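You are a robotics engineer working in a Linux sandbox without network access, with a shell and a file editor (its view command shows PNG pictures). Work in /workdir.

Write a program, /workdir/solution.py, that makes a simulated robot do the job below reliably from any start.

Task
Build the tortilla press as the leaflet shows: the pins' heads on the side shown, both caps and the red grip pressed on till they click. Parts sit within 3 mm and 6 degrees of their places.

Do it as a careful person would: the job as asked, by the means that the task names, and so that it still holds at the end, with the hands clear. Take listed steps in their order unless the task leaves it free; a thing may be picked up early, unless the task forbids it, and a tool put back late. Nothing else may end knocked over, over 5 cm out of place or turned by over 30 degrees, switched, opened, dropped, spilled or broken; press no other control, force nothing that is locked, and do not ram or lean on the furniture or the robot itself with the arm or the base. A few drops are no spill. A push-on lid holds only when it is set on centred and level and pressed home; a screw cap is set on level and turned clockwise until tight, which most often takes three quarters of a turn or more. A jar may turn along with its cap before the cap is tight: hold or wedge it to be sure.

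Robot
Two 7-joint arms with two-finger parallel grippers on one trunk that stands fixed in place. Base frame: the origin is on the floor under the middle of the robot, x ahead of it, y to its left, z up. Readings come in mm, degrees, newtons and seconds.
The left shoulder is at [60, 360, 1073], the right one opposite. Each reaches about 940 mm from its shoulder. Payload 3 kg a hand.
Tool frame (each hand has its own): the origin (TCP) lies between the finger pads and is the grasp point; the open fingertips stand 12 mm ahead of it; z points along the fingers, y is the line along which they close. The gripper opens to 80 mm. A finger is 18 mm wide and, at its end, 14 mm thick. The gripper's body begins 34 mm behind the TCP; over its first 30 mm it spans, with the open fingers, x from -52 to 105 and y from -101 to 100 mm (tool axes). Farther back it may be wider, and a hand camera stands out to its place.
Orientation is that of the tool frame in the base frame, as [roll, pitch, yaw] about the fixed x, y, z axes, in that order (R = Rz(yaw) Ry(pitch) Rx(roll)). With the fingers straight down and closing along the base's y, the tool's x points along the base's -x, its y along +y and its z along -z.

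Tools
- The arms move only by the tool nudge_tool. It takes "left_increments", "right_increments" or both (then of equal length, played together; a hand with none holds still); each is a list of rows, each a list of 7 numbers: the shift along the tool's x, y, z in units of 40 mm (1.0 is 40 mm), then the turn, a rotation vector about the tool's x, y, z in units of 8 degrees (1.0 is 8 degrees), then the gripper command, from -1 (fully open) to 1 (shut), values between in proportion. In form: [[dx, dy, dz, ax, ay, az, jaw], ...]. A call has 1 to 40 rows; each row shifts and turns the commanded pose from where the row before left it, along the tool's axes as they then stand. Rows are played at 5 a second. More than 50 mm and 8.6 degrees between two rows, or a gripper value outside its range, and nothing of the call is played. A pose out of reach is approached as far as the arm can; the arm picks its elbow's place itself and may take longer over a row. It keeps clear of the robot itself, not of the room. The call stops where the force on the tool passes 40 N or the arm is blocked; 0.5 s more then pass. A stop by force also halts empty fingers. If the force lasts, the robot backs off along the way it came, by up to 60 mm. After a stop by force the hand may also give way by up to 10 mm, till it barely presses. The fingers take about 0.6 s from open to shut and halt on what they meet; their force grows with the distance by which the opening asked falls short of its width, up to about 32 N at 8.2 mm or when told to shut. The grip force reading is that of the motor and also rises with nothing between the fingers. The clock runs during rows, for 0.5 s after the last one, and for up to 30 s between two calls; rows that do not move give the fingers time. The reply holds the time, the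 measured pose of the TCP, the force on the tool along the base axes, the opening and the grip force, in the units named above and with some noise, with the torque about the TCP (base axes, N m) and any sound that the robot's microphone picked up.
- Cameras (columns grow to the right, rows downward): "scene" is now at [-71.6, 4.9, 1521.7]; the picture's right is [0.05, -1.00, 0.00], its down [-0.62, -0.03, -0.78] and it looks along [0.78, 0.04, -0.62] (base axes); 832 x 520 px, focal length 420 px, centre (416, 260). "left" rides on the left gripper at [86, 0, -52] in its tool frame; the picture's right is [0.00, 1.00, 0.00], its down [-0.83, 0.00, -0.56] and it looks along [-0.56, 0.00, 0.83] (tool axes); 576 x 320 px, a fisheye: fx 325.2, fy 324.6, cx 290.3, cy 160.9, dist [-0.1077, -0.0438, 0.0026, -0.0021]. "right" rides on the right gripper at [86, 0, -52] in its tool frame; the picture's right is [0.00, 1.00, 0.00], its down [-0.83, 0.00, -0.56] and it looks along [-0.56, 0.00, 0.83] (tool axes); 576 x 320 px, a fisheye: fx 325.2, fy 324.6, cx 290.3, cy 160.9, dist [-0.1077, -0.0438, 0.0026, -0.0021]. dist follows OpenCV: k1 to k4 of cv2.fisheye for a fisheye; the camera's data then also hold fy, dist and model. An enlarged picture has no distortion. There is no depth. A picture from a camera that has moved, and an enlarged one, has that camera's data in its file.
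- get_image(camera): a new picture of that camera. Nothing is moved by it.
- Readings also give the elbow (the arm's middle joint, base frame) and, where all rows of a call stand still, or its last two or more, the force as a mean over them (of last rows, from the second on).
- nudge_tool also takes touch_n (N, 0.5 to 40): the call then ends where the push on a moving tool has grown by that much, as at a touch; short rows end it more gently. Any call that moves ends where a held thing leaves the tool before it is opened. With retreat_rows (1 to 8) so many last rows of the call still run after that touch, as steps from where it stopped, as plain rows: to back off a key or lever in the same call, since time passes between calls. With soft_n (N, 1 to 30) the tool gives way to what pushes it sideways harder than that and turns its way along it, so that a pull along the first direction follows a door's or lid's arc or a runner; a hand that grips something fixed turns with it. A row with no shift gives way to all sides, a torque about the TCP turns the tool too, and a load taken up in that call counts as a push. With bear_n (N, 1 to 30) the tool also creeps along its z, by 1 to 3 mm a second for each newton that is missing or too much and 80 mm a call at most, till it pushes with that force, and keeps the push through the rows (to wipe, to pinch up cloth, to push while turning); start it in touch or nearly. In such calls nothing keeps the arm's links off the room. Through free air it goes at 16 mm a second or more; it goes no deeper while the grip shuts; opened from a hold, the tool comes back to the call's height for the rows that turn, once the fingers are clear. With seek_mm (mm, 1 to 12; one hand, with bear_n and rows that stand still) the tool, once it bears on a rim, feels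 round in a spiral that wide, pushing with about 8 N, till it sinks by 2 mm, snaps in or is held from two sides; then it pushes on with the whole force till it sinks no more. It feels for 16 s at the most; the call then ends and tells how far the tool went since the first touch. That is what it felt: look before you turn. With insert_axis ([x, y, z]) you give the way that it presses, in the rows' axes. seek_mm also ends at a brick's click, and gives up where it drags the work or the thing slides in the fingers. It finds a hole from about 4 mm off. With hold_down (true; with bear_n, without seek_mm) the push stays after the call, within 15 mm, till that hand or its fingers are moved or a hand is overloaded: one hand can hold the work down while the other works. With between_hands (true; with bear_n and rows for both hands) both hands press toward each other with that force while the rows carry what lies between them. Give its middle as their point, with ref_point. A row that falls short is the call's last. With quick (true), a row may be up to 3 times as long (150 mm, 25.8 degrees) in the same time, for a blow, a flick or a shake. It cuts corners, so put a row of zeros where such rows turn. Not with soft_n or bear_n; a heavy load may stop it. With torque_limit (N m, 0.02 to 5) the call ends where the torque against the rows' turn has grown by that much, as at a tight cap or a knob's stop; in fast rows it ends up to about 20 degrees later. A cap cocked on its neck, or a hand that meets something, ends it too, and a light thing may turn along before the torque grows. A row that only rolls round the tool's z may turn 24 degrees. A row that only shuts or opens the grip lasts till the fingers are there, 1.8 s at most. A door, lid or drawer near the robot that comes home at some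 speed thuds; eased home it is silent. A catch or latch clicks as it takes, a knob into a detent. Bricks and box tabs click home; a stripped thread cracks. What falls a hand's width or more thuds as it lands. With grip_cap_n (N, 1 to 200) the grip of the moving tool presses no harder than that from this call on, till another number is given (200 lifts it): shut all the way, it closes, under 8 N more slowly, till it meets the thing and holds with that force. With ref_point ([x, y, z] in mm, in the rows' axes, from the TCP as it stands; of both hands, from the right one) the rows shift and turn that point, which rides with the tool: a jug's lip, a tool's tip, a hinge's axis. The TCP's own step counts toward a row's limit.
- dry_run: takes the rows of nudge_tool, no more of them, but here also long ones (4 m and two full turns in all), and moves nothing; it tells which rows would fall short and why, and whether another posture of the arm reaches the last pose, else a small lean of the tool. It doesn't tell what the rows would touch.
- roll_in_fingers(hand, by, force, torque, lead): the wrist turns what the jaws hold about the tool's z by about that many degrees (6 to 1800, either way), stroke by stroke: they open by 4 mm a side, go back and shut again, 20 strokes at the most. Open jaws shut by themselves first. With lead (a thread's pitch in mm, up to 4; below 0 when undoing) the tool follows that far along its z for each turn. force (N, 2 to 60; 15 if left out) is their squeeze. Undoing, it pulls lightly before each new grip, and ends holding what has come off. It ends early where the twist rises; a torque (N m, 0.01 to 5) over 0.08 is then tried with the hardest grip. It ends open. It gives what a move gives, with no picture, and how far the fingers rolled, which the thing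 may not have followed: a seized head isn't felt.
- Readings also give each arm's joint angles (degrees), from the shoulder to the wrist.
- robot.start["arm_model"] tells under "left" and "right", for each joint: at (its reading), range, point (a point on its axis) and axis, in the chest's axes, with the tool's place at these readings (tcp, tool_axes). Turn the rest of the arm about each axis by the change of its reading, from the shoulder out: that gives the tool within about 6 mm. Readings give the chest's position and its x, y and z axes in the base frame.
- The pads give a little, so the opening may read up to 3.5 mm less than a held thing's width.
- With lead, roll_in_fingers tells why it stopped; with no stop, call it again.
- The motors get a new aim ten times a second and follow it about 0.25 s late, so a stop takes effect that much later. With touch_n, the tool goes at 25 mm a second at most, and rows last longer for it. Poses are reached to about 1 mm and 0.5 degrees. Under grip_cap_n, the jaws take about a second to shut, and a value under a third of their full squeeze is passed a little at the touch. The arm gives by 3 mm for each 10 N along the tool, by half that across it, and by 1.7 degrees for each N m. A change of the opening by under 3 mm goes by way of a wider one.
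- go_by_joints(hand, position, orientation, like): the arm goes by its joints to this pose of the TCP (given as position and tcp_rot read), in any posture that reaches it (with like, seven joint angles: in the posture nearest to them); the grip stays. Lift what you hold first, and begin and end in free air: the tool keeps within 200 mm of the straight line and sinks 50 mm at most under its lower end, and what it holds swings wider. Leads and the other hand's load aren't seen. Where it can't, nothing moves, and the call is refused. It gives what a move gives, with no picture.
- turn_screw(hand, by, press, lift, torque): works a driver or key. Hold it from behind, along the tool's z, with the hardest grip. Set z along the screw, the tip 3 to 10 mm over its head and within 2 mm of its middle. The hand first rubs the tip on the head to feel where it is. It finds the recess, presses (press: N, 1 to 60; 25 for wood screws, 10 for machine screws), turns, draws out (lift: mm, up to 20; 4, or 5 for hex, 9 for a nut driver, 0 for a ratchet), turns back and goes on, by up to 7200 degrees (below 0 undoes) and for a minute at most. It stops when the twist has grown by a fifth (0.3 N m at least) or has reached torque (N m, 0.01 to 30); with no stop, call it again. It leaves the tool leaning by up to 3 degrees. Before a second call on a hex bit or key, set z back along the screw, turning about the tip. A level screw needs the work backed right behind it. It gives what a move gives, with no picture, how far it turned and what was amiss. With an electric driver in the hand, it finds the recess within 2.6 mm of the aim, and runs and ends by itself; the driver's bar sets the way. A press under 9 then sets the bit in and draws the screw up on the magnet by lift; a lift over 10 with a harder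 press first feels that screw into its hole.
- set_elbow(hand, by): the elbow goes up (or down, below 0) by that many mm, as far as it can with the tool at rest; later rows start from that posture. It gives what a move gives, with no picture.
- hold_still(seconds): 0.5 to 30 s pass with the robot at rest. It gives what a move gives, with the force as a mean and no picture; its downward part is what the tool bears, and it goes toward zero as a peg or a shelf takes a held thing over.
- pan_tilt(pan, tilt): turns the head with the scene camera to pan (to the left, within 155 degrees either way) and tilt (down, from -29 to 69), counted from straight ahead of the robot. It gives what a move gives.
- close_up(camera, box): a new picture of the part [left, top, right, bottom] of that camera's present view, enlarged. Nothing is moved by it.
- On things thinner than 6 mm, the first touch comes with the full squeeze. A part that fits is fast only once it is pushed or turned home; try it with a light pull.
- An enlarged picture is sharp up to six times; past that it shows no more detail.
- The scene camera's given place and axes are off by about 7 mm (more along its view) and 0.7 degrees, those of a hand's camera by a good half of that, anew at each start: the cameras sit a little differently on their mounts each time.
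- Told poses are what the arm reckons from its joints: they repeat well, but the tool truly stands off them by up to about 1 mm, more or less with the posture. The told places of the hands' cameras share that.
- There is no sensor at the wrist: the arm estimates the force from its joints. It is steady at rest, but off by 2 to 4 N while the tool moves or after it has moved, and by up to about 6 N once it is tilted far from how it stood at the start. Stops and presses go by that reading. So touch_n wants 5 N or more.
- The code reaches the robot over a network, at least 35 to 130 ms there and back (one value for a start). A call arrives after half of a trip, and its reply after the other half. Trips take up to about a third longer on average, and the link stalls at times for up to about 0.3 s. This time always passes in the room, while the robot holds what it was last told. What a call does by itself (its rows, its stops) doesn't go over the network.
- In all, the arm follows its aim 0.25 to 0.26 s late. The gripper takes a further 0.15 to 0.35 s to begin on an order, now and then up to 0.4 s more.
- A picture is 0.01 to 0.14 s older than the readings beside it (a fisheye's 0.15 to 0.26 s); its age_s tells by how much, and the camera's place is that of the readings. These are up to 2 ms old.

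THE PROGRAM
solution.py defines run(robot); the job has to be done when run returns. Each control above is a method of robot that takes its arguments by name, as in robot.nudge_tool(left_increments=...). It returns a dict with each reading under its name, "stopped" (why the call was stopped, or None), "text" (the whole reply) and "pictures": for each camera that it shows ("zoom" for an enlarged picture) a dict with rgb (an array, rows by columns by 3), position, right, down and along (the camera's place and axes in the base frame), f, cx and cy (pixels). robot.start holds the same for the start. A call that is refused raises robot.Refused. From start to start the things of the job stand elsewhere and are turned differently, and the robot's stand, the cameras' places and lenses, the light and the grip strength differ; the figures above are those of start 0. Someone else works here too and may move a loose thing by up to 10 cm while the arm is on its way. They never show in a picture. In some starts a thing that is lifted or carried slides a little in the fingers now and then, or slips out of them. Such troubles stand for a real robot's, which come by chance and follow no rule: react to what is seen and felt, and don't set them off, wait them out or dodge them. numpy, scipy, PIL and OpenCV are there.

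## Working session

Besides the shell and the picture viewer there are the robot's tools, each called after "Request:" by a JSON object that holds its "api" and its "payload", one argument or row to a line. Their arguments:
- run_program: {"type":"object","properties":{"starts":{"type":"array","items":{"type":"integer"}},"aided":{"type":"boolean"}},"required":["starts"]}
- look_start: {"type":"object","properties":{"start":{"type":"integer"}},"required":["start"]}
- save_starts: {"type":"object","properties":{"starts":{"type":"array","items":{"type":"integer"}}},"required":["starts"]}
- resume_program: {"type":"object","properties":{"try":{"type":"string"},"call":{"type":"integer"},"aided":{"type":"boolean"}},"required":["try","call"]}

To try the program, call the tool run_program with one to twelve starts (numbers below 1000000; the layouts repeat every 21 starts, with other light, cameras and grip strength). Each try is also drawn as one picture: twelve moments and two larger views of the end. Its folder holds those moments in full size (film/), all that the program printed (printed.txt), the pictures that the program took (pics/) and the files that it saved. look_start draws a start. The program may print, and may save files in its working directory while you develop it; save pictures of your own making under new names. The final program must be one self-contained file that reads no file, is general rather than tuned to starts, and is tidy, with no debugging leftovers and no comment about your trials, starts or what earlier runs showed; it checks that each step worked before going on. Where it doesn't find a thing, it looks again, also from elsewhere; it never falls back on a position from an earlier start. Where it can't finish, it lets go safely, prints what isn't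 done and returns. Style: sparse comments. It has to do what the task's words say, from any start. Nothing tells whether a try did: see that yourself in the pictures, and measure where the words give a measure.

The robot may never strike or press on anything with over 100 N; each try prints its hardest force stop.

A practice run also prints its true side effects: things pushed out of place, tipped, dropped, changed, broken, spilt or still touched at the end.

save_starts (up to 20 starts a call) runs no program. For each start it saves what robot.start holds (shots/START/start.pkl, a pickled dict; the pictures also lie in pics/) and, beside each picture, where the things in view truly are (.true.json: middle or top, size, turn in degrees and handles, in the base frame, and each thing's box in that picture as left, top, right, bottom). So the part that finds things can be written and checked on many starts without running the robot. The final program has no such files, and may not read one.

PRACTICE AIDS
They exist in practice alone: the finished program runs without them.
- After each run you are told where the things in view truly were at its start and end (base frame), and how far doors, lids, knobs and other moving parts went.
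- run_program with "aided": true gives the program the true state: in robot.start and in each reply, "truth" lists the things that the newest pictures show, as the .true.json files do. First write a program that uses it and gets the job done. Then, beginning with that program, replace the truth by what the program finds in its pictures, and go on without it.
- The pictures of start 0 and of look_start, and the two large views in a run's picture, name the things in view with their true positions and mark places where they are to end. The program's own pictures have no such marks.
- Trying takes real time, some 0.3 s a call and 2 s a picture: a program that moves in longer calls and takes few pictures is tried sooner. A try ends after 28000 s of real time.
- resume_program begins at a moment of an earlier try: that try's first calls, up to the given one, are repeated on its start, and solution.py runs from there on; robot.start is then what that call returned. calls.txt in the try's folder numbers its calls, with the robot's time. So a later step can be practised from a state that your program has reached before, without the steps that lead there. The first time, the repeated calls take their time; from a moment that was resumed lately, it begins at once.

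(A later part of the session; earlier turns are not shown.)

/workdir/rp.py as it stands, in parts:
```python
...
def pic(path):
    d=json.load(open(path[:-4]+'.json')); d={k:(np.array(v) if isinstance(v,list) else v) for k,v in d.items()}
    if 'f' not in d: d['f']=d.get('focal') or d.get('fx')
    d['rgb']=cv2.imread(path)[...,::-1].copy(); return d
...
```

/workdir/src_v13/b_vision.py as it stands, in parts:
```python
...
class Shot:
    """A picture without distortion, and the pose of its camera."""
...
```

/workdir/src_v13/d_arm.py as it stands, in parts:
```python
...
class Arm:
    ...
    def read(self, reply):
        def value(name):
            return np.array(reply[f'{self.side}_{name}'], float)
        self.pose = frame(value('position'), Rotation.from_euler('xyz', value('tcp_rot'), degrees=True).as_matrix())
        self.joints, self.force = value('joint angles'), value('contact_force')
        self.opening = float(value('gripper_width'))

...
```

```bash
cd /workdir; ls; cmp solution.py sol_clean_060.py && echo same; cat chk.py; ls runs | tail -15; cat runs/060_start165/printed.txt
```

```text
a1.py
a2.py
a3.py
a4.py
a5.py
bs.py
bs1.py
build.py
cache
cal.py
chk.py
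ck.py
d1.py
dbg.py
dev.cfg
dev.py
dr.py
e1.py
e2.py
e3.py
ed.py
fake.py
fc.py
fc2.py
fk.out
fk.sh
fl1.py
fl2.py
h1.py
hook_drag.py
hook_drop.py
hook_shift.py
hook_stress.py
ik1.py
ik2.py
ik3.py
k1.py
lf.py
lg.sh
lib0.py
m1.pkl
m1.py
m2.pkl
m2.py
m3.pkl
m3.py
meas.py
mk.sh
mont.py
ms.py
o1.txt
o2.txt
odds.cfg
ph.py
ph2.py
ph3.py
ph4.py
ph5.py
pics
pl.py
pn.py
prof.py
rp.py
rp1.py
rp2.py
runs
sheet.py
shots
sol_clean_041.py
sol_clean_051.py
sol_clean_056.py
sol_clean_060.py
sol_keep.py
solution.py
src
src_v1
src_v10
src_v11
src_v12
src_v13
src_v2
src_v3
src_v4
src_v5
src_v6
src_v7
src_v8
src_v9
st.py
start0
sv.py
sv_old.py
t051.txt
t052.txt
t059.txt
t1.py
t2.py
t3.py
t4.py
tile.py
vf.py
w1.py
zs.py
same
import re,sys,numpy as np
NOM={'plate':[(-17.8,0,973)],'block':[(53.8,0,983)],'lever':[(-10.8,0,1009)],'grip':[(-152.3,0,1009)],'pin':[(-109.2,-2.7,977),(105.2,-2.7,1008)],'cap':[(-109.2,43.6,977),(105.2,43.6,1008)]}
for line in open(sys.argv[1]):
    name,rest=line.split(':',1)
    it=[(m[0].split()[-1],np.array(eval(m[1])),float(m[2])) for m in re.findall(r'([a-z ]+) middle (\[.*?\]), turned (-?[\d.]+)',rest)]
    b=next(i for i in it if i[0]=='base')
    def errs(a,items):
        c,s=np.cos(np.radians(a)),np.sin(np.radians(a)); out=[]
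        for k,p,y in items:
            if k in NOM:
                d=p-b[1]; q=np.array([c*d[0]+s*d[1],-s*d[0]+c*d[1],p[2]])
                out.append((k,min(np.linalg.norm(q-n) for n in NOM[k]),(y-a+90)%180-90))
        return out
    a=min(b[2]+np.linspace(-.5,.5,21),key=lambda a:sum(e[1]**2 for e in errs(a,[i for i in it if i[0] in('pin','cap')])))
    E=errs(a,it)
    print(name,len(E),' '.join(f'{k} {e:.1f}'+(f'/{y:.0f}°' if k in('plate','block') else '') for k,e,y in E),'| max %.1f'%max(e for _,e,_ in E))
059_start157
059_start158
059_start159
060_start160
060_start161
060_start162
060_start163
060_start164
060_start165
060_start166
060_start167
060_start168
060_start169
060_start170
060_start171
Setback: the left hand did not get to its place (stopped in row 19 (left hand): the held thing left the tool; the commanded pose is now the measured one).
Setback: the left hand did not get to its place (stopped in row 12 (left hand): the held thing left the tool; the commanded pose is now the measured one).
Setback: the left hand did not get to its place (stopped in row 23 (left hand): the held thing left the tool; the commanded pose is now the measured one).
Setback: the right hand did not get to its place (stopped in row 9 (right hand): the held thing left the tool; the commanded pose is now the measured one).
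Not in place: grip.
```

View /workdir/runs/060_start165/film.png

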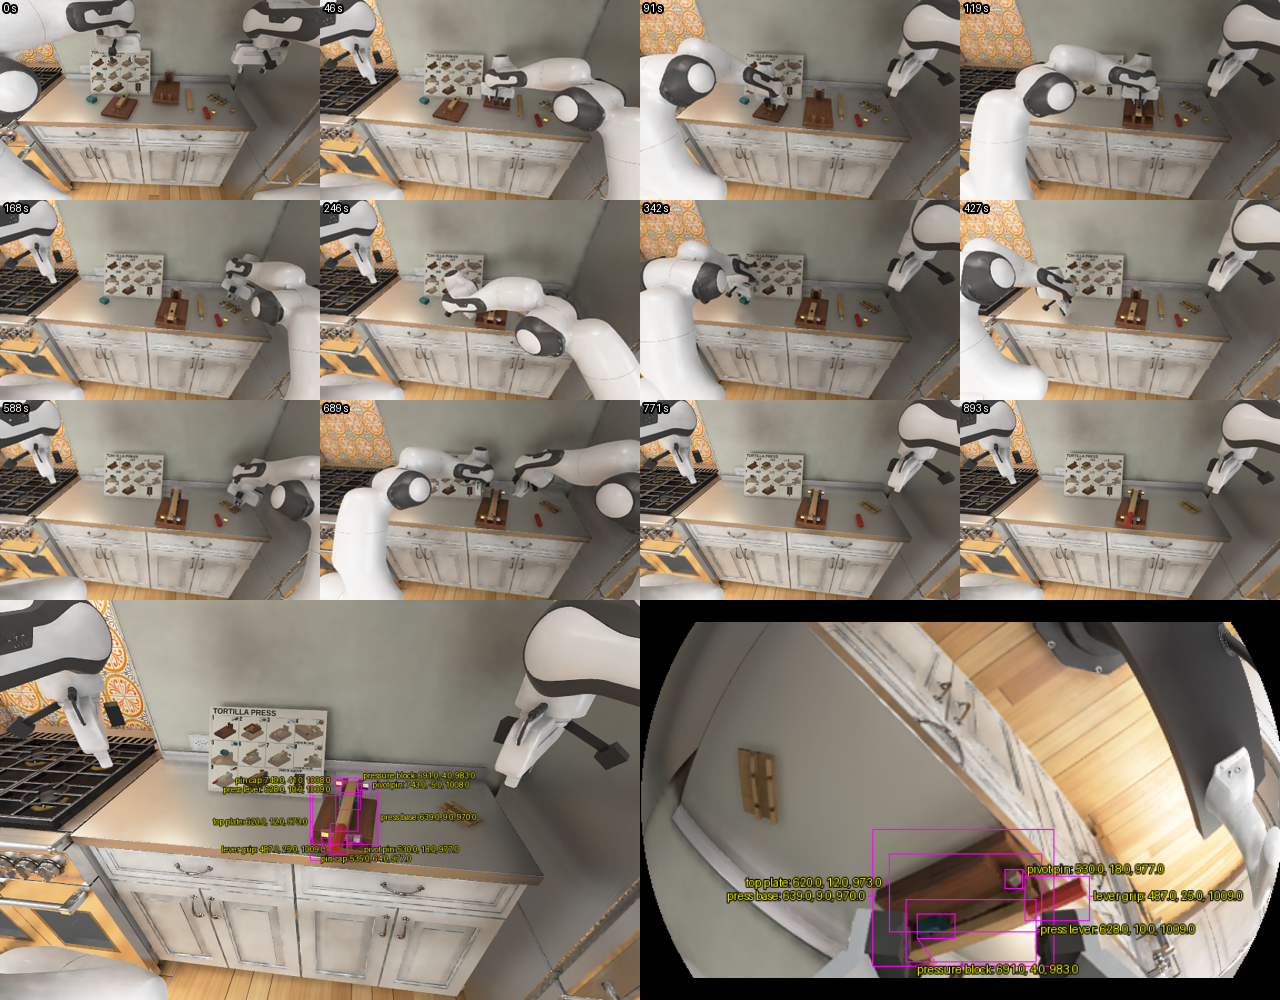

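```bash
cd /workdir; cat > t165.txt <<'E'
165: press base middle [639.0, 9.0, 970.0], turned -6; top plate middle [620.0, 12.0, 973.0], turned -6; pressure block middle [691.0, 4.0, 983.0], turned -6; press lever middle [628.0, 10.0, 1009.0], turned -6; pivot pin middle [743.0, -5.0, 1008.0], turned 0; pivot pin middle [530.0, 18.0, 977.0], turned 0; lever grip middle [487.0, 25.0, 1009.0], turned 0; pin cap middle [749.0, 41.0, 1008.0], turned 0; pin cap middle [535.0, 64.0, 977.0], turned 0
E
python3 chk.py t165.txt; ls runs/060_start165; ls runs/060_start165/pics | tail -30; tail -40 runs/060_start165/calls.txt | cut -c1-220; grep -n "Not in place" -B70 -A12 src/f_*.py | sed -n 1,170p
```

```text
165 8 plate 1.7/0° block 1.7/0° lever 0.3 pin 0.3 pin 0.2 grip 0.7 cap 0.7 cap 0.2 | max 1.7
calls.txt
film
film.png
pics
printed.txt
solution.py
469_zoom.json
469_zoom.png
470_zoom.json
470_zoom.png
471_zoom.json
471_zoom.png
474_zoom.json
474_zoom.png
476_zoom.json
476_zoom.png
486_zoom.json
486_zoom.png
487_zoom.json
487_zoom.png
488_zoom.json
488_zoom.png
490_zoom.json
490_zoom.png
491_zoom.json
491_zoom.png
492_zoom.json
492_zoom.png
507_zoom.json
507_zoom.png
510_zoom.json
510_zoom.png
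511_zoom.json
511_zoom.png
512_zoom.json
512_zoom.png
425 824.6 s nudge_tool
426 824.8 s close_up
427 827.0 s nudge_tool
428 827.1 s close_up
429 828.9 s nudge_tool
430 829.9 s nudge_tool
431 832.8 s nudge_tool
432 833.9 s nudge_tool
433 836.1 s nudge_tool
434 837.4 s nudge_tool
435 839.4 s nudge_tool
436 848.3 s nudge_tool
437 849.8 s nudge_tool
438 849.9 s close_up
439 850.2 s close_up
440 850.4 s close_up
441 852.0 s nudge_tool
442 852.1 s close_up
443 852.4 s close_up
444 852.6 s close_up
445 854.3 s nudge_tool
446 859.7 s nudge_tool
447 862.4 s nudge_tool
448 863.2 s nudge_tool
449 864.2 s nudge_tool
450 865.0 s nudge_tool
451 866.1 s nudge_tool
452 870.0 s nudge_tool
453 871.8 s nudge_tool
454 872.9 s nudge_tool
455 873.9 s nudge_tool
456 875.6 s nudge_tool
457 878.2 s nudge_tool
458 878.4 s close_up
459 882.1 s nudge_tool
460 886.4 s nudge_tool
461 886.5 s close_up
462 887.0 s close_up
463 887.2 s close_up
464 892.9 s nudge_tool
615-        arm, helper, across = self.fetch([self.left], seat), self.right, self.base.pose[:3, 1]
616-        self.travel(arm, shifted(self.aim(arm, seat), across * 50))
617-        self.back_pin(helper, seat.replace('cap', 'pin'))
618-        self.press(arm, seat, helper)
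619-        self.body.go(helper, backed(shifted(helper.pose, -across * 8), 40), 6)
620-        self.park(helper)
621-        self.leave(arm, seat)
622-
623-    def fit_grip(self):
624-        self.correct('block')
625-        arm = self.fetch([self.right, self.left], 'grip')
626-        self.press(arm, 'grip')
627-        # Pressing has driven the lever to the end of its play.
628-        self.body.go(arm, shifted(arm.pose, -self.base.pose[:3, 0] * 1.2))
629-        self.straighten(arm, 'grip')
630-        self.leave(arm, 'grip')
631-        self.correct('grip')
632-
633-    def step(self, seat):
634-        if seat == 'plate':
635-            return self.fit_plate()
636-        self.bring_base_round(seat == 'low pin')
637-        if seat in UNDER:
638-            self.review()
639-        if seat == 'grip':
640-            return self.fit_grip()
641-        if seat.endswith('cap'):
642-            return self.fit_cap(seat)
643-        self.fit_loose([self.left, self.right] if seat == 'block' else [self.right, self.left], seat)
644-
645-    def review(self):
646-        """Looks over the press; a loose part that has left its seat counts as not fitted."""
647-        shot = self.locate(self.base)
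648-        seen = [seat for seat, thing in self.fitted.items() if self.measure(shot, thing, seat)]
649-        last = next(reversed(self.fitted), 'grip')
650-        if last not in seen and last not in PRESSED:
651-            self.fitted.pop(last).attach(None)
652-            raise Setback(f'the {last} has left its place')
653-        return seen
654-
655-    def build(self):
656-        setbacks = in_a_row = 0
657-        while len(self.fitted) < len(SEATS) and setbacks < 40 and in_a_row < 9:
658-            try:
659-                if not self.ready:
660-                    self.first_look(setbacks)
661-                elif in_a_row:
662-                    self.free_hands()
663-                    self.overview()
664-                    if self.fitted:
665-                        self.review()
666-                self.step(next(seat for seat in SEATS if seat not in self.fitted))
667-                in_a_row = 0
668-            except Exception as setback:
669-                print(f'Setback: {setback}.')
670-                setbacks, in_a_row = setbacks + 1, in_a_row + 1
671-            self.plan.caution = np.clip(3 - in_a_row, 0, 2)
672-        self.finish()
673-
674-    def sits_true(self, seat):
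675-        """Whether a part is within the tolerance. A pin or a cap can only be off along its axis."""
676-        offset, angle = self.error(self.fitted[seat], seat)
677-        return norm(offset * (Y if seat.endswith(('pin', 'cap')) else 1)) <= TOLERANCE[0] and angle <= TOLERANCE[1]
678-
679-    def finish(self):
680-        undone = [seat for seat in SEATS if seat not in self.fitted]
681-        with contextlib.suppress(Setback):
682-            undone = undone or [seat for seat in self.review() if not self.sits_true(seat)]
683-        if self.ready:
684-            self.free_hands()
685:        print(f'Not in place: {", ".join(undone)}.' if undone else 'The press is built.')
686-
687-
688-def run(robot):
689-    Builder(robot).build()
```

```bash
cd /workdir; grep -n "def measure" -A48 src/f_*.py; grep -n "def correct" -A45 src/f_*.py;  grep -n "def error" -A12 src/f_*.py; grep -n "def locate" -A40 src/f_*.py; grep -n TOLERANCE src/*.py; cat rp.py; cat sheet.py
```

```text
516:    def measure(self, shot, thing, seat):
517-        """Finds a part on the press; tells whether it is seen in its seat. A pin may stand out, a hinged part swing."""
518-        shape, (home, way, _), believed = thing.shape, SEATS[seat], thing.local
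519-        guesses, shifts = [believed, frame(home[:3, 3], believed[:3, :3])], np.zeros((1, 3))
520-        if shape.period:
521-            guesses = [T @ frame(R=rot(X * shape.period * k / 3)) for T in guesses for k in range(3)]
522-            shifts = np.outer(np.arange(-30 if thing.kind == 'pin' else -6, 7, 1.2), self.base.pose[:3, :3] @ way)
523-        elif seat in HINGES:
524-            guesses = [turned(believed, Z * a, HINGES[seat]) for a in spread(6, 0.3)]
525-        guesses = [self.base.pose @ T for T in guesses]
526-        (_, thing.pose), = search(shot, shape, guesses, shifts, 1.2, self.room.cover(thing), 1)
527-        spin = 10 * abs(way) if shape.period else np.zeros(3)
528-        seen = self.refit(shot, thing, (2, 3, 0.5, *(1.5 + spin)), 3)
529-        offset, angle = self.error(thing, seat, apply(inv(home), HINGES[seat]) if seat in HINGES else None)
530-        if not seen or norm(np.cross(offset, way) if thing.kind == 'pin' else offset) > 4 or angle > 5:
531-            thing.local = believed
532-            return False
533-        if not shape.period:
534-            upright = turned(thing.local, swing(thing.local[:3, 2], np.sign(thing.local[2, 2]) * Z))
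535-            thing.local = frame((*upright[:2, 3], home[2, 3]), upright[:3, :3])
536-        return True
537-
538-    def error(self, thing, seat, point=None):
539-        """How a part's middle, or another point of it, lies from its place, and how far the part is turned."""
540-        home, T = SEATS[seat][0], thing.local
541-        offset = apply(T - home, thing.shape.centre if point is None else point)
542-        if thing.shape.period:
543-            return offset, norm(swing(T[:3, 0], home[:3, 0]))
544-        return offset, min(apart(T @ frame(R=flip), home)[1] for flip in [np.eye(3)] + FLIPS.get(thing.kind, []))
545-
546-    def leave(self, arm, seat):
547-        """Lets go of a part and looks whether it is in its seat, if need be also from higher up."""
548-        thing, clicks = arm.load, self.body.clicks
549-        self.let_go(arm, self.base, 130 if thing.shape.radius > 100 else 70)
550-        for look in range(2):
551-            if look:
552-                self.locate(self.base, arm=arm)
553-            pose, corners = thing.pose, thing.shape.corners
554-            shot = self.body.shoot(arm, apply(pose, corners * 1.2 + np.sign(corners) * 25))
555-            self.refit(shot, self.base, BASE_PLAY)
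556-            thing.pose = pose
557-            if seen := self.measure(shot, thing, seat):
558-                break
559-        if self.body.clicks < clicks or not (seen or seat in PRESSED):
560-            self.fitted.pop(seat, None)
561-            thing.attach(None)
562-            raise Setback(f'the {seat} is not in its place')
563-        self.fitted[seat] = thing
564-
492:    def correct(self, seat):
493-        """Takes hold of the block or the grip again while it is seen to sit too far aside."""
494-        thing = self.fitted[seat]
495-
496-        def usable(grasp):
497-            return abs(grasp.tool[:3, 1] @ self.base.pose[:3, 1]) > 0.9
498-
499-        for _ in range(2):
500-            aside = norm(self.error(thing, seat)[0] * (X + Y if seat == 'block' else Y))
501-            arm = aside > 1.9 and next((a for a in self.body.arms if self.plan.grasp(a, thing, usable)), None)
502-            if not arm or not self.take(arm, thing, usable):
503-                break
504-            self.straighten(arm, seat)
505-            self.leave(arm, seat)
506-            if seat == 'block' and 'lever' in self.fitted:
507-                self.review()
508-
509-    def butt_lever(self, arm):
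510-        """Brings the lever's hole in line with the posts' by touching the stop behind them."""
511-        along, aimed = self.base.pose[:3, 0], shifted(arm.pose, -self.base.pose[:3, 0] * AIM_OFF['lever'])
512-        touched = self.body.feel(arm, shifted(aimed, along * 6 + Z * 0.5), 6, 0.6)
513-        self.body.go(arm, shifted(arm.pose, -along * 1.8) if touched else aimed)
514-        arm.load.pose = shifted(arm.load.pose, along * (SEATS['lever'][0] - inv(self.base.pose) @ arm.load.pose)[0, 3])
515-
516-    def measure(self, shot, thing, seat):
517-        """Finds a part on the press; tells whether it is seen in its seat. A pin may stand out, a hinged part swing."""
518-        shape, (home, way, _), believed = thing.shape, SEATS[seat], thing.local
519-        guesses, shifts = [believed, frame(home[:3, 3], believed[:3, :3])], np.zeros((1, 3))
520-        if shape.period:
521-            guesses = [T @ frame(R=rot(X * shape.period * k / 3)) for T in guesses for k in range(3)]
522-            shifts = np.outer(np.arange(-30 if thing.kind == 'pin' else -6, 7, 1.2), self.base.pose[:3, :3] @ way)
523-        elif seat in HINGES:
524-            guesses = [turned(believed, Z * a, HINGES[seat]) for a in spread(6, 0.3)]
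525-        guesses = [self.base.pose @ T for T in guesses]
526-        (_, thing.pose), = search(shot, shape, guesses, shifts, 1.2, self.room.cover(thing), 1)
527-        spin = 10 * abs(way) if shape.period else np.zeros(3)
528-        seen = self.refit(shot, thing, (2, 3, 0.5, *(1.5 + spin)), 3)
529-        offset, angle = self.error(thing, seat, apply(inv(home), HINGES[seat]) if seat in HINGES else None)
530-        if not seen or norm(np.cross(offset, way) if thing.kind == 'pin' else offset) > 4 or angle > 5:
531-            thing.local = believed
532-            return False
533-        if not shape.period:
534-            upright = turned(thing.local, swing(thing.local[:3, 2], np.sign(thing.local[2, 2]) * Z))
535-            thing.local = frame((*upright[:2, 3], home[2, 3]), upright[:3, :3])
536-        return True
537-
538:    def error(self, thing, seat, point=None):
539-        """How a part's middle, or another point of it, lies from its place, and how far the part is turned."""
540-        home, T = SEATS[seat][0], thing.local
541-        offset = apply(T - home, thing.shape.centre if point is None else point)
542-        if thing.shape.period:
543-            return offset, norm(swing(T[:3, 0], home[:3, 0]))
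544-        return offset, min(apart(T @ frame(R=flip), home)[1] for flip in [np.eye(3)] + FLIPS.get(thing.kind, []))
545-
546-    def leave(self, arm, seat):
547-        """Lets go of a part and looks whether it is in its seat, if need be also from higher up."""
548-        thing, clicks = arm.load, self.body.clicks
549-        self.let_go(arm, self.base, 130 if thing.shape.radius > 100 else 70)
550-        for look in range(2):
106:    def locate(self, thing, reach=25, slack=0.7, arm=None):
107-        """Takes a hand's camera to a loose thing to find it more exactly."""
108-        arm = arm or (self.left if thing.pose[1, 3] > 0 else self.right)
109-        self.park(self.body.other(arm))
110-        goal = self.plan.viewpoint(arm, apply(thing.pose, thing.shape.centre) - (18, 0, 10), 260)
111-        if goal is None:
112-            self.room.misses += [(thing.kind, thing.pose[:3, 3])] * 2
113-            raise Setback(f'the {thing.kind} is out of reach')
114-        arm.asked = 80
115-        self.travel(arm, goal)
116-        return self.inspect(arm, thing, reach, slack)
117-
118-    def pinpoint_base(self):
119-        """Measures the bare base from close by, where a hand's camera is truest; the plate will hide it later."""
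120-        arm, base = self.left, self.base
121-        if (goal := self.plan.viewpoint(arm, apply(base.pose, Z * 32), 178)) is not None:
122-            self.park(self.right)
123-            self.travel(arm, goal)
124-            shot = self.body.shoot(arm, apply(base.pose, base.shape.corners))
125-            if not self.refit(shot, base, (4, 4, 2, 0.1, 0.1, 0.4), 5):
126-                raise Setback('the base is not where it was')
127-
128-    def refit(self, shot, thing, sigmas, reach=2.5):
129-        """Adjusts the pose of a thing of the press in a picture that may show only a part of it."""
130-        T, support = fit([shot], thing.shape, thing.pose, sigmas, reach, self.base.pose[:3, :3],
131-                         cover=self.room.cover(thing))
132-        if support > 0.5:
133-            thing.pose = T
134-        return support > 0.5
135-
136-    def way_out(self, thing):
137-        """The shift that frees a part: along its seat if it is in one, else up."""
138-        local = inv(self.base.pose) @ thing.pose
139-        for seat, (home, way, distance) in SEATS.items():
140-            offset = (home - local)[:3, 3]
141-            if seat.endswith(thing.kind) and norm(np.cross(offset, way)) < 5 and -12 < offset @ way < distance - 6:
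142-                return self.base.pose[:3, :3] @ way * (offset @ way - distance)
143-        return np.zeros(3)
144-
145-    def seize(self, arm, thing, usable):
146-        """Closes a hand on a thing and gives the grasp; None if a closer look leaves no usable one."""
src/e_plan.py:33:TOLERANCE = (3, 6)
src/f_job.py:677:        return norm(offset * (Y if seat.endswith(('pin', 'cap')) else 1)) <= TOLERANCE[0] and angle <= TOLERANCE[1]
import glob,sys,json,os,pickle,time
exec(''.join(open(f).read() for f in sorted(glob.glob('/workdir/src/[a-h]_*.py'))))
np.set_printoptions(precision=1,suppress=True,linewidth=200)
def pic(path):
    d=json.load(open(path[:-4]+'.json')); d={k:(np.array(v) if isinstance(v,list) else v) for k,v in d.items()}
    if 'f' not in d: d['f']=d.get('focal') or d.get('fx')
    d['rgb']=cv2.imread(path)[...,::-1].copy(); return d
def pano(run,k,err=np.eye(4),ahead=750):
    B=Body.__new__(Body); q=[{'scene':pic(f'{run}/pics/{k:03d}_scene.png')}]+[{'zoom':pic(f'{run}/pics/{k+i:03d}_zoom.png')} for i in (1,2,3)]
    B.call=lambda *a,**k:{'pictures':q.pop(0)}; B.scene_error=err
    return B.panorama(ahead)
def first(run,base):
    shot=pano(run,5); room=Room(); room.find_counter(shot); room.find(shot,room.leaflet,10); room.find(shot,room.base,10)
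    seen=room.base.pose; room.base.pose=level(*seen[:2,3],915,yaw_of(seen)); c=apply(room.base.pose,room.base.shape.centre)
    room.base.pose=level(base[0],base[1],915,base[2] if abs(wrap(base[2]-yaw_of(seen)))>1.5 else yaw_of(seen))
    err=room.register(shot,frame(seen[:3,3],room.base.pose[:3,:3])); shot.pose=shot.pose@err; room.find_counter(shot); room.find(shot,room.leaflet,2); room.survey(shot)
    return room,err
def show(room):
    print('  '+' | '.join(f"{t.kind} {'LOST' if t.local is None else apply(t.pose,t.shape.centre).round().astype(int).tolist()}" for t in room.things))
def seat(room,thing,name):
    thing.carrier=room.base; thing.local=SEATS[name][0]
_c=Room.candidates
def cand(self,shot,thing,slack):
    for T,m in _c(self,shot,thing,slack):
        if LOUD: print('    cand',thing.kind,apply(T,thing.shape.centre),f'{yaw_of(T):.0f} m {m:.2f}',self.is_plausible(shot,thing,T),f'vis {visible(self,shot,thing,T):.2f}')
        yield T,m
def visible(room,shot,thing,T):
    a=shot.edges(thing.shape,T,room.cover(thing)(T))[2].sum(); b=shot.edges(thing.shape,T,())[2].sum()
    return a/(b+1e-9)
Room.candidates=cand; LOUD=False
import sys,glob,cv2,numpy as np
run=glob.glob(f'runs/{sys.argv[1]}*')[0]
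ims=[]
for n in sys.argv[2:]:
    f=glob.glob(f'{run}/pics/{int(n):03d}_*.png')[0]; im=cv2.imread(f); im=cv2.resize(im,(int(im.shape[1]*360/im.shape[0]),360),interpolation=cv2.INTER_AREA)
    cv2.putText(im,n,(5,25),0,0.9,(0,255,255),2); ims.append(im)
rows=[];cur=[]
for im in ims:
    if sum(i.shape[1] for i in cur)+im.shape[1]>1600: rows.append(np.hstack(cur));cur=[]
    cur.append(im)
rows.append(np.hstack(cur)); W=max(r.shape[1] for r in rows)
cv2.imwrite('pics/a.png',np.vstack([np.pad(r,((0,0),(0,W-r.shape[1]),(0,0))) for r in rows]))
```

```bash
cd /workdir; python3 sheet.py 060_start165 507 510 511 512 2>&1 || true; ls pics/a.png
```

```text
pics/a.png
```

View /workdir/pics/a.png

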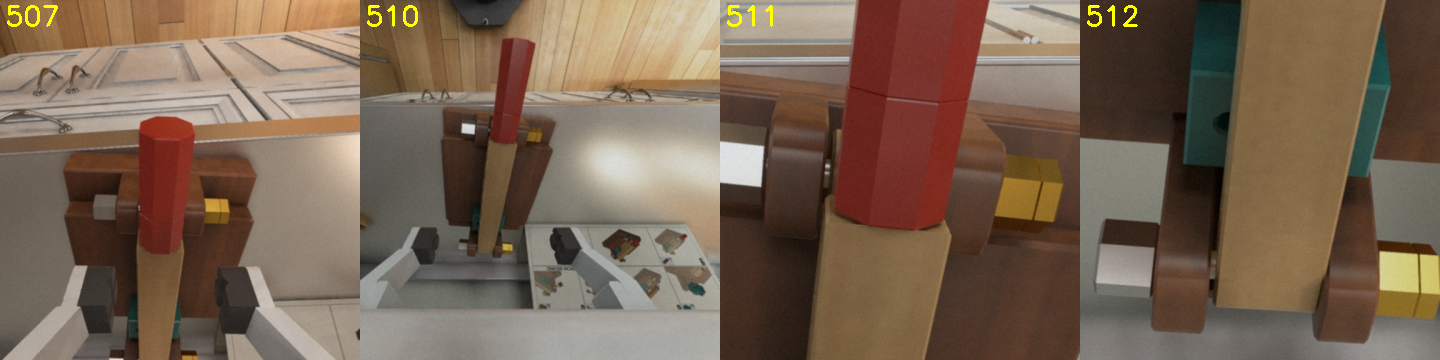

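```bash
cd /workdir; sed -n 1,105p src/f_job.py; sed -n 440,492p src/f_job.py
```

```text
# ---------------------------------------------------------------- looking at parts and moving them about

class Worker:
    def __init__(self, robot):
        self.body, self.room = Body(robot), Room()
        self.plan, self.base = Planner(self.room), self.room.base
        self.left, self.right = self.body.arms
        self.ready = False

    def travel(self, arm, goal, then=None):
        first, joints, rest = self.plan.way(arm, goal, 22 if arm.load else 36, goal if then is None else then)
        if first:
            self.body.follow(arm, first)
        if joints is not None:
            self.body.swing_elbow(arm, joints)
            if any(self.plan.link_gap(arm, posture) < 4 for posture in arm.track(arm.joints, rest)):
                raise Setback(f'the {arm.side} elbow has no room')
        self.body.follow(arm, rest or [goal])
        self.check_load(arm)

    def check_load(self, arm):
        if arm.load and arm.opening < 0.7 * arm.width - 2:
            thing, arm.load = arm.load, None
            thing.lose()
            raise Setback(f'the {thing.kind} has slipped out of the hand')

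    def park(self, arm):
        goal = PARKING[arm.sign]
        if apart(arm.pose, goal)[0] > 20:
            self.travel(arm, goal)
        joints = arm.posture(goal)
        if norm(arm.elbow(joints) - arm.elbow(arm.joints)) > 90:
            self.body.swing_elbow(arm, joints)

    def first_look(self, attempt):
        body, room = self.body, self.room
        for thing in room.things:
            thing.local = None
        for arm in body.arms:
            arm.asked = 80
        body.play({arm: arm.leg(arm.pose, PARKING[arm.sign], 36) for arm in body.arms}, 1)
        pan, tilt = HEAD_POSES[attempt % len(HEAD_POSES)]
        body.call('pan_tilt', pan=pan, tilt=tilt)
        for arm in body.arms:
            body.calibrate(arm)
        shot = body.panorama(750)
        room.find_counter(shot)
        for thing in (room.leaflet, self.base):
            if not room.find(shot, thing, 10):
                raise Setback(f'the {thing.kind} is not in view')
        seen = self.base.pose
        self.base.pose = level(*seen[:2, 3], room.top, yaw_of(seen))
        self.locate(self.base, slack=3)
        from_afar = self.base.pose[2, 3]
        self.pinpoint_base()
        room.top = (from_afar + self.base.pose[2, 3]) / 2
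        body.scene_error = room.register(shot, frame(seen[:3, 3], self.base.pose[:3, :3]))
        shot.pose = shot.pose @ body.scene_error
        room.find_counter(shot)
        room.find(shot, room.leaflet, 2)
        room.survey(shot)
        self.ready = True

    def overview(self):
        for arm in self.body.arms:
            self.park(arm)
        self.room.survey(self.body.panorama(self.room.front + 230))

    def look_about(self, kind):
        """Looks along the counter with the hands' cameras for a part that the head does not see."""
        room = self.room
        thing = next(t for t in room.things if t.kind == kind and t.local is None)
        ys = np.arange(room.right + 110, 750, 190)
        for y in [np.clip(thing.last_at[1], ys[0], ys[-1]), *sorted(ys, key=lambda y: abs(y - thing.last_at[1]))]:
            arm, middle = self.left if y > 50 else self.right, np.array([room.front + 170, y, room.top])
            if (goal := self.plan.viewpoint(arm, middle, 340)) is not None:
                self.park(self.body.other(arm))
                arm.asked = 80
                self.travel(arm, goal)
                if room.find(self.body.shoot(arm, middle + grid([-190, 190], [-170, 170], [0])), thing, 1, True):
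                    return thing
        thing.handled = True  # It may lie on other things.
        raise Setback(f'no {kind} is to be seen')

    def inspect(self, arm, thing, reach, slack=0.7):
        """Finds a loose thing near where it was, with the camera of a hand."""
        shot = self.body.shoot(arm, apply(thing.pose, thing.shape.corners + np.sign(thing.shape.corners) * reach))
        if reach < 8 or (thing is self.base and self.ready):
            T, merit = self.room.match(shot, thing, thing.pose, reach, reach, slack)
        else:
            T, merit = self.room.reconsider(shot, thing, reach, slack)
        if merit < 0.5:
            self.room.misses.append((thing.kind, thing.pose[:3, 3]))
            raise Setback(f'the {thing.kind} is not where it was')
        if thing.shape.radius > 100:
            ends = apply(T, thing.shape.centre + np.outer([-0.85, 0.85], X * thing.shape.hi[0]))
            details = [self.body.shoot(arm, cube(end, 36), 260) for end in ends if arm.sees(end)]
            T = self.room.settle([shot] + details, thing, T, 1.5, slack)[0]
        thing.pose = T
        if thing in self.room.on_rest():
            self.room.rest.pose = self.room.rest_under(thing)
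        return shot

            self.check_load(arm)
            yielded = (helper.pose - post)[:3, 3] @ inward if helper else 0
            if (arm.pose - tool)[:3, 3] @ inward - yielded > enough:
                return tool, inward
            self.body.go(arm, start, 5)
            if yielded > 1:
                self.body.feel(helper, post, 6, 0.7)
        if seat == 'high pin':
            self.fitted.pop('lever').attach(None)
        raise Setback(f'the {seat} does not go in')

    def press(self, arm, seat, helper=None):
        """Pushes the held part on, against the other hand if there is one, till it clicks."""
        body, clicks, post = self.body, self.body.clicks, helper and helper.pose
        tool, inward = self.slide_in(arm, seat, -3, -5.5, helper)
        idle = arm.force
        if body.clicks == clicks:
            body.feel(arm, shifted(tool, inward), 7, 0.5)
        for _ in range(24):
            self.check_load(arm)
            beyond, push = (arm.pose - tool)[:3, 3] @ inward, (idle - arm.force) @ inward
            if body.clicks > clicks or beyond > 6 or push > 25:
                break
            steps = {arm: [shifted(arm.pose, inward * 0.7)]}
            if helper:
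                lag = 0.7 if push > helper.force @ inward + 6 else np.clip((helper.pose - post)[:3, 3] @ inward, 0, 1)
                steps[helper] = [shifted(helper.pose, -inward * lag)]
            if body.play(steps):
                break
        eased = np.clip((idle - arm.force) @ inward * 0.15, 0, 3)
        body.play({hand: [shifted(hand.pose, inward * by)] for hand, by in ((arm, -eased), (helper, eased)) if hand})
        if body.clicks <= clicks:
            body.feel(arm, shifted(tool, -inward * SEATS[seat][2]), 20, 3)
            raise Setback(f'the {seat} did not click')

    def straighten(self, arm, seat):
        """Brings the plate or the lever into line with the base, by the held part that is on it."""
        home, under, hinge = SEATS[seat][0], self.fitted[UNDER[seat]], HINGES[UNDER[seat]]
        ways, play = (X + Y, 1.3) if seat == 'block' else (Y, 0)

        def offset():
            return (inv(self.base.pose) @ arm.load.pose - home)[:3, 3] * ways

        before, height = offset(), arm.pose[2, 3] + 0.6
        for goal in (-unit(before) * play, 0) if norm(before) > 0.7 else ():
            for _ in range(3):
                miss = self.base.pose[:3, :3] @ (goal - offset())
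                target = shifted(arm.pose, miss + Z * (height - arm.pose[2, 3]))
                if norm(miss) < 0.4 or self.body.feel(arm, target, 8, 0.7):
                    break
        under.local = turned(under.local, Z * np.degrees((offset() - before)[1] / (home[0, 3] - hinge[0])), hinge)

    def correct(self, seat):
```

```bash
cd /workdir; cat > rp3.py <<'E'
exec(open('rp.py').read())
import sys
def check(run,base,ks,spins=(0,)):
    shots=[Shot(pic(f'{run}/pics/{k:03d}_zoom.png')) for k in ks]
    return shots
E
grep -n "class Shot" -A22 src/*.py | head -50; grep -n "def shoot" -A32 src/*.py; grep -n "class Room" -A40 src/*.py; grep -n "^SEATS" -B3 -A16 src/*.py; grep -n "^def fit" -A48 src/*.py
```

```text
src/b_vision.py:44:class Shot:
src/b_vision.py-45-    """A picture without distortion, and the pose of its camera."""
src/b_vision.py-46-
src/b_vision.py-47-    def __init__(self, rgb, f, centre, pose, grey, screen=()):
src/b_vision.py-48-        self.rgb, self.f, self.centre, self.pose, self.grey = rgb, f, np.array(centre), pose, grey
src/b_vision.py-49-        self.screen = list(screen)
src/b_vision.py-50-        self.size = np.array(rgb.shape[1::-1])
src/b_vision.py-51-        self.smooth = cv2.GaussianBlur(rgb.astype(np.float32) / 100, (0, 0), 0.9)
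src/b_vision.py-52-
src/b_vision.py-53-    def project(self, points):
src/b_vision.py-54-        q = (points - self.pose[:3, 3]) @ self.pose[:3, :3]
src/b_vision.py-55-        return self.centre + self.f * q[..., :2] / np.maximum(q[..., 2:], 5)
src/b_vision.py-56-
src/b_vision.py-57-    def inside(self, pixels, border=4):
src/b_vision.py-58-        return ((pixels > border) & (pixels < self.size - 1 - border)).all(-1)
src/b_vision.py-59-
src/b_vision.py-60-    def scale(self, points):
src/b_vision.py-61-        return self.f / max(np.median((points - self.pose[:3, 3]) @ self.pose[:3, 2]), 20)
src/b_vision.py-62-
src/b_vision.py-63-    def sample(self, image, pixels):
src/b_vision.py-64-        return cv2.remap(image, pixels.astype(np.float32), None, cv2.INTER_LINEAR, borderMode=cv2.BORDER_REPLICATE)
src/b_vision.py-65-
src/b_vision.py-66-    def from_above(self, image, xs, ys, z):
src/d_arm.py:226:    def shoot(self, arm, points, widest=np.inf):
src/d_arm.py-227-        picture = self.zoom(arm.side, arm.box(points, widest))
src/d_arm.py-228-        return Shot(picture['rgb'], picture['f'], (picture['cx'] - 0.5, picture['cy'] - 0.5), arm.pose @ arm.mount,
src/d_arm.py-229-                    arm.grey, [(finger_shape(arm.opening), arm.pose), (KNUCKLE, arm.pose)])
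src/d_arm.py-230-
src/d_arm.py:231:    def shoot_scene(self, points):
src/d_arm.py-232-        whole, size = self.scene, np.array(self.scene['rgb'].shape[1::-1])
src/d_arm.py-233-        q = apply(inv(camera_pose(whole) @ self.scene_error), points)
src/d_arm.py-234-        pixels = whole['f'] * q[:, :2] / q[:, 2:] + [whole['cx'], whole['cy']]
src/d_arm.py-235-        half = size * np.clip(((np.ptp(pixels, axis=0) + 8) / size).max(), 1 / 6, 1) / 2
src/d_arm.py-236-        middle = np.clip((pixels.min(0) + pixels.max(0)) / 2, half, size - half)
src/d_arm.py-237-        picture = self.zoom('scene', [int(v) for v in np.r_[middle - half, middle + half]])
src/d_arm.py-238-        hands = [(shape, arm.pose) for arm in self.arms for shape in (HAND, finger_shape(arm.opening))]
src/d_arm.py-239-        return Shot(picture['rgb'], picture['f'], (picture['cx'] - 0.5, picture['cy'] - 0.5),
src/d_arm.py-240-                    camera_pose(picture) @ self.scene_error, grey_of(whole['rgb']), hands)
src/d_arm.py-241-
src/d_arm.py-242-    def calibrate(self, arm):
src/d_arm.py-243-        """Finds how the camera sits on the hand from where it sees the finger pads."""
src/d_arm.py-244-        best = 0
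src/d_arm.py-245-        for opening in (80, 68, 56):
src/d_arm.py-246-            if opening != arm.asked:
src/d_arm.py-247-                self.set_jaws(arm, opening)
src/d_arm.py-248-            fingers = finger_shape(arm.opening)
src/d_arm.py-249-            shot = self.shoot(arm, apply(arm.pose, grid([-14, 14], [-1, 1], [-6, 12]) * [1, arm.opening / 2 + 22, 1]))
src/d_arm.py-250-            shot.pose, shot.screen = MOUNT, []
src/d_arm.py-251-            (_, T), = search(shot, fingers, [np.eye(4)], grid(*[spread(11, 1)] * 3), 1)
src/d_arm.py-252-            T, support = fit([shot], fingers, T, (4, 4, 4, 0.4, 0.3, 0.4), 1, prior=np.eye(4))
src/d_arm.py-253-            if support > best:
src/d_arm.py-254-                best, arm.mount = support, inv(T) @ MOUNT
src/d_arm.py-255-            if best > 0.75:
src/d_arm.py-256-                break
src/d_arm.py-257-
src/d_arm.py-258-    def panorama(self, ahead):
src/d_arm.py-259-        """The scene picture with enlarged tiles set in along the counter."""
src/d_arm.py-260-        self.scene = whole = self.call('get_image', camera='scene')['pictures']['scene']
src/d_arm.py-261-        height, width = whole['rgb'].shape[:2]
src/d_arm.py-262-        rgb = cv2.resize(whole['rgb'], None, fx=3, fy=3, interpolation=cv2.INTER_CUBIC).astype(np.float32)
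src/d_arm.py-263-        f, centre, pose = 3 * whole['f'], 3 * np.array([whole['cx'], whole['cy']]) - 0.5, camera_pose(whole)
src/c_room.py:33:class Room:
src/c_room.py-34-    """What is known of the counter and the things on it."""
src/c_room.py-35-
src/c_room.py-36-    def __init__(self):
src/c_room.py-37-        kinds = ['leaflet', 'base', 'plate', 'block', 'lever', 'grip', 'rest', 'cap', 'cap', 'pin', 'pin']
src/c_room.py-38-        self.things = [Thing(kind) for kind in kinds]
src/c_room.py-39-        self.leaflet, self.base, self.plate, _, _, _, self.rest = self.things[:7]
src/c_room.py-40-        self.top, self.front, self.right = COUNTER_HEIGHT, None, None
src/c_room.py-41-        self.misses, self.base_strayed = [], False
src/c_room.py-42-
src/c_room.py-43-    def known(self, *but):
src/c_room.py-44-        return [t for t in self.things if t.local is not None and t not in but]
src/c_room.py-45-
src/c_room.py-46-    def others(self, thing):
src/c_room.py-47-        return [t for t in self.known(thing) if t.carrier is not thing]
src/c_room.py-48-
src/c_room.py-49-    def floor_at(self, x, y):
src/c_room.py-50-        """The height of what lies under a point: the counter, the base or the plate on it."""
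src/c_room.py-51-        slabs = [t for t in (self.base, self.plate) if t.local is not None
src/c_room.py-52-                 and t.shape.solids[0].distance(apply(inv(t.pose), [[x, y, t.pose[2, 3] + 10]]))[0] < 0]
src/c_room.py-53-        return max([self.top] + [t.pose[2, 3] + t.shape.solids[0].hi[2] for t in slabs])
src/c_room.py-54-
src/c_room.py-55-    def landings(self, thing, shifts, step):
src/c_room.py-56-        """A function for the moves that bring a pose, from each of these shifts, down on what lies there."""
src/c_room.py-57-        def cells(points):
src/c_room.py-58-            return np.round(points[:, :2] / 2).astype(np.int32)
src/c_room.py-59-
src/c_room.py-60-        heights = np.full((1000, 1000), self.top, np.float32)
src/c_room.py-61-        solids = [apply(t.pose, s.edges[:, 0]) for t in self.others(thing) for s in t.shape.solids
src/c_room.py-62-                  if t is not self.leaflet]
src/c_room.py-63-        for points in sorted(solids, key=lambda p: p[:, 2].max()):
src/c_room.py-64-            cv2.fillConvexPoly(heights, cv2.convexHull(cells(points + 1000 * Y)), points[:, 2].max())
src/c_room.py-65-        # The shifts are coarse, so a part may also have passed what it only just touches.
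src/c_room.py-66-        reliefs = heights, cv2.erode(heights, np.ones((int(step + 2) | 1,) * 2))
src/c_room.py-67-        body = thing.shape.solids[0]
src/c_room.py-68-        faces = hull_points(*np.c_[body.lo, body.hi].ravel(), 13, 0)[:, :3]
src/c_room.py-69-        surface = np.vstack([thinned(thing.shape.skin, 70), faces[body.distance(faces) < 1]])
src/c_room.py-70-
src/c_room.py-71-        def moves(T):
src/c_room.py-72-            points = apply(T, surface).astype(np.float32)
src/c_room.py-73-            index = (cells(shifts) @ (1, 1000))[:, None] + cells(points + 1000 * Y) @ (1, 1000)
src/e_plan.py-16-    'rest': [((4, y, 13), X, 40, ANY) for y in (-51, 51)],
src/e_plan.py-17-}
src/e_plan.py-18-# In the leaflet's order: where each part belongs on the base, the way that it goes in, and from how far.
src/e_plan.py:19:SEATS = {
src/e_plan.py-20-    'plate': (frame((-17.9, 0, 32.6)), -Z, 86),
src/e_plan.py-21-    'low pin': (level(-109.2, -2.7, 62.6, 90), Y, 84),
src/e_plan.py-22-    'low cap': (level(-109.2, 43.6, 62.3, -90), -Y, 18),
src/e_plan.py-23-    'block': (frame((53.8, 0, 67.8)), -Z, 20),
src/e_plan.py-24-    'lever': (frame((-10.8, 0, 94)), -Z, 34),
src/e_plan.py-25-    'high pin': (level(105.2, -2.7, 94, 90), Y, 84),
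src/e_plan.py-26-    'high cap': (level(105.2, 43.6, 93.7, -90), -Y, 18),
src/e_plan.py-27-    'grip': (frame((-152.3, 0, 94)), X, 35),
src/e_plan.py-28-}
src/e_plan.py-29-UNDER = {'block': 'plate', 'grip': 'lever'}
src/e_plan.py-30-HINGES = {'plate': np.array([-109.2, 0, 62.6]), 'lever': np.array([105.2, 0, 94])}
src/e_plan.py-31-PRESSED = ('low cap', 'high cap', 'grip')
src/e_plan.py-32-AIM_OFF = {'lever': -2}
src/e_plan.py-33-TOLERANCE = (3, 6)
src/e_plan.py-34-TILTS = (0, 6, -6, 12, -12, 18, -18, 25, 33, 42)
src/e_plan.py-35-BERTH, LONG_TURN, INLAND, EASY_REACH = 140, 40, 95, 770
src/b_vision.py:167:def fit(shots, shape, T, sigmas, reach, axes=np.eye(3), prior=None, pivot=None, cover=lambda T: ()):
src/b_vision.py-168-    """Pulls a pose onto the edges in the pictures; gives it with the share of its edges that are found.
src/b_vision.py-169-
src/b_vision.py-170-    sigmas tell how far it may shift along and turn about the axes from the prior pose.
src/b_vision.py-171-    """
src/b_vision.py-172-    prior = T if prior is None else prior
src/b_vision.py-173-    pivot = prior[:3, 3] if pivot is None else pivot
src/b_vision.py-174-    both = np.kron(np.eye(2), axes)
src/b_vision.py-175-    stiffness = both @ np.diag(np.array(sigmas, float) ** -2) @ both.T
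src/b_vision.py-176-    scales = [shot.scale(apply(T, shape.corners)) for shot in shots]
src/b_vision.py-177-    for width in np.geomspace(max(reach, 0.8 / max(scales)), 0.8 / max(scales), 6):
src/b_vision.py-178-        seen = []
src/b_vision.py-179-        for shot, scale in zip(shots, scales):
src/b_vision.py-180-            points, normals, weights = shot.edges(shape, T, cover(T))
src/b_vision.py-181-            if len(points) >= 12:
src/b_vision.py-182-                pixels, blur = shot.project(apply(T, points)), max(0.8, width * scale)
src/b_vision.py-183-                steps = shot.steps(pixels, normals, int(np.clip(2.5 * blur, 3, 60)))
src/b_vision.py-184-                seen.append((shot, points, normals, weights, pixels, blur, max(1.3, 0.3 * scale), *steps))
src/b_vision.py-185-        if not seen:
src/b_vision.py-186-            return T, 0
src/b_vision.py-187-        for _ in range(3):
src/b_vision.py-188-            carried = T @ inv(prior)
src/b_vision.py-189-            hub = apply(carried, pivot)
src/b_vision.py-190-            H, g, shares = stiffness.copy(), -stiffness @ np.r_[hub - pivot, turn_of(carried)], []
src/b_vision.py-191-            for shot, points, normals, weights, pixels, blur, tolerance, offsets, heights in seen:
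src/b_vision.py-192-                world, R = apply(T, points), shot.pose[:3, :3]
src/b_vision.py-193-                now = shot.project(world)
src/b_vision.py-194-                errors = offsets - ((now - pixels) * normals).sum(1)[:, None]
src/b_vision.py-195-                merits = np.clip(heights / 0.2, 0, 1) * (heights > 0.03) * np.exp(-0.5 * (errors / blur) ** 2)
src/b_vision.py-196-                error, merit = errors[np.arange(len(now)), merits.argmax(1)], merits.max(1)
src/b_vision.py-197-                slope = np.c_[normals * shot.f, -((now - shot.centre) * normals).sum(1)] @ R.T
src/b_vision.py-198-                slope /= ((world - shot.pose[:3, 3]) @ R[:, 2])[:, None]
src/b_vision.py-199-                J = np.c_[slope, np.radians(np.cross(world - hub, slope))]
src/b_vision.py-200-                w = 0.3 * merit * weights / blur ** 2
src/b_vision.py-201-                H, g = H + J.T @ (J * w[:, None]), g + J.T @ (w * error)
src/b_vision.py-202-                hits = (np.clip(heights / 0.1, 0, 1) * (heights > 0.03) * (abs(errors) < tolerance)).max(1)
src/b_vision.py-203-                shares.append((np.average(hits, weights=weights), min(weights.sum(), 60)))
src/b_vision.py-204-            move = np.linalg.solve(H, g)
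src/b_vision.py-205-            T = shifted(turned(T, move[3:], hub), move[:3])
src/b_vision.py-206-    found, counts = np.transpose(shares)
src/b_vision.py-207-    return T, np.average(found, weights=counts)
```

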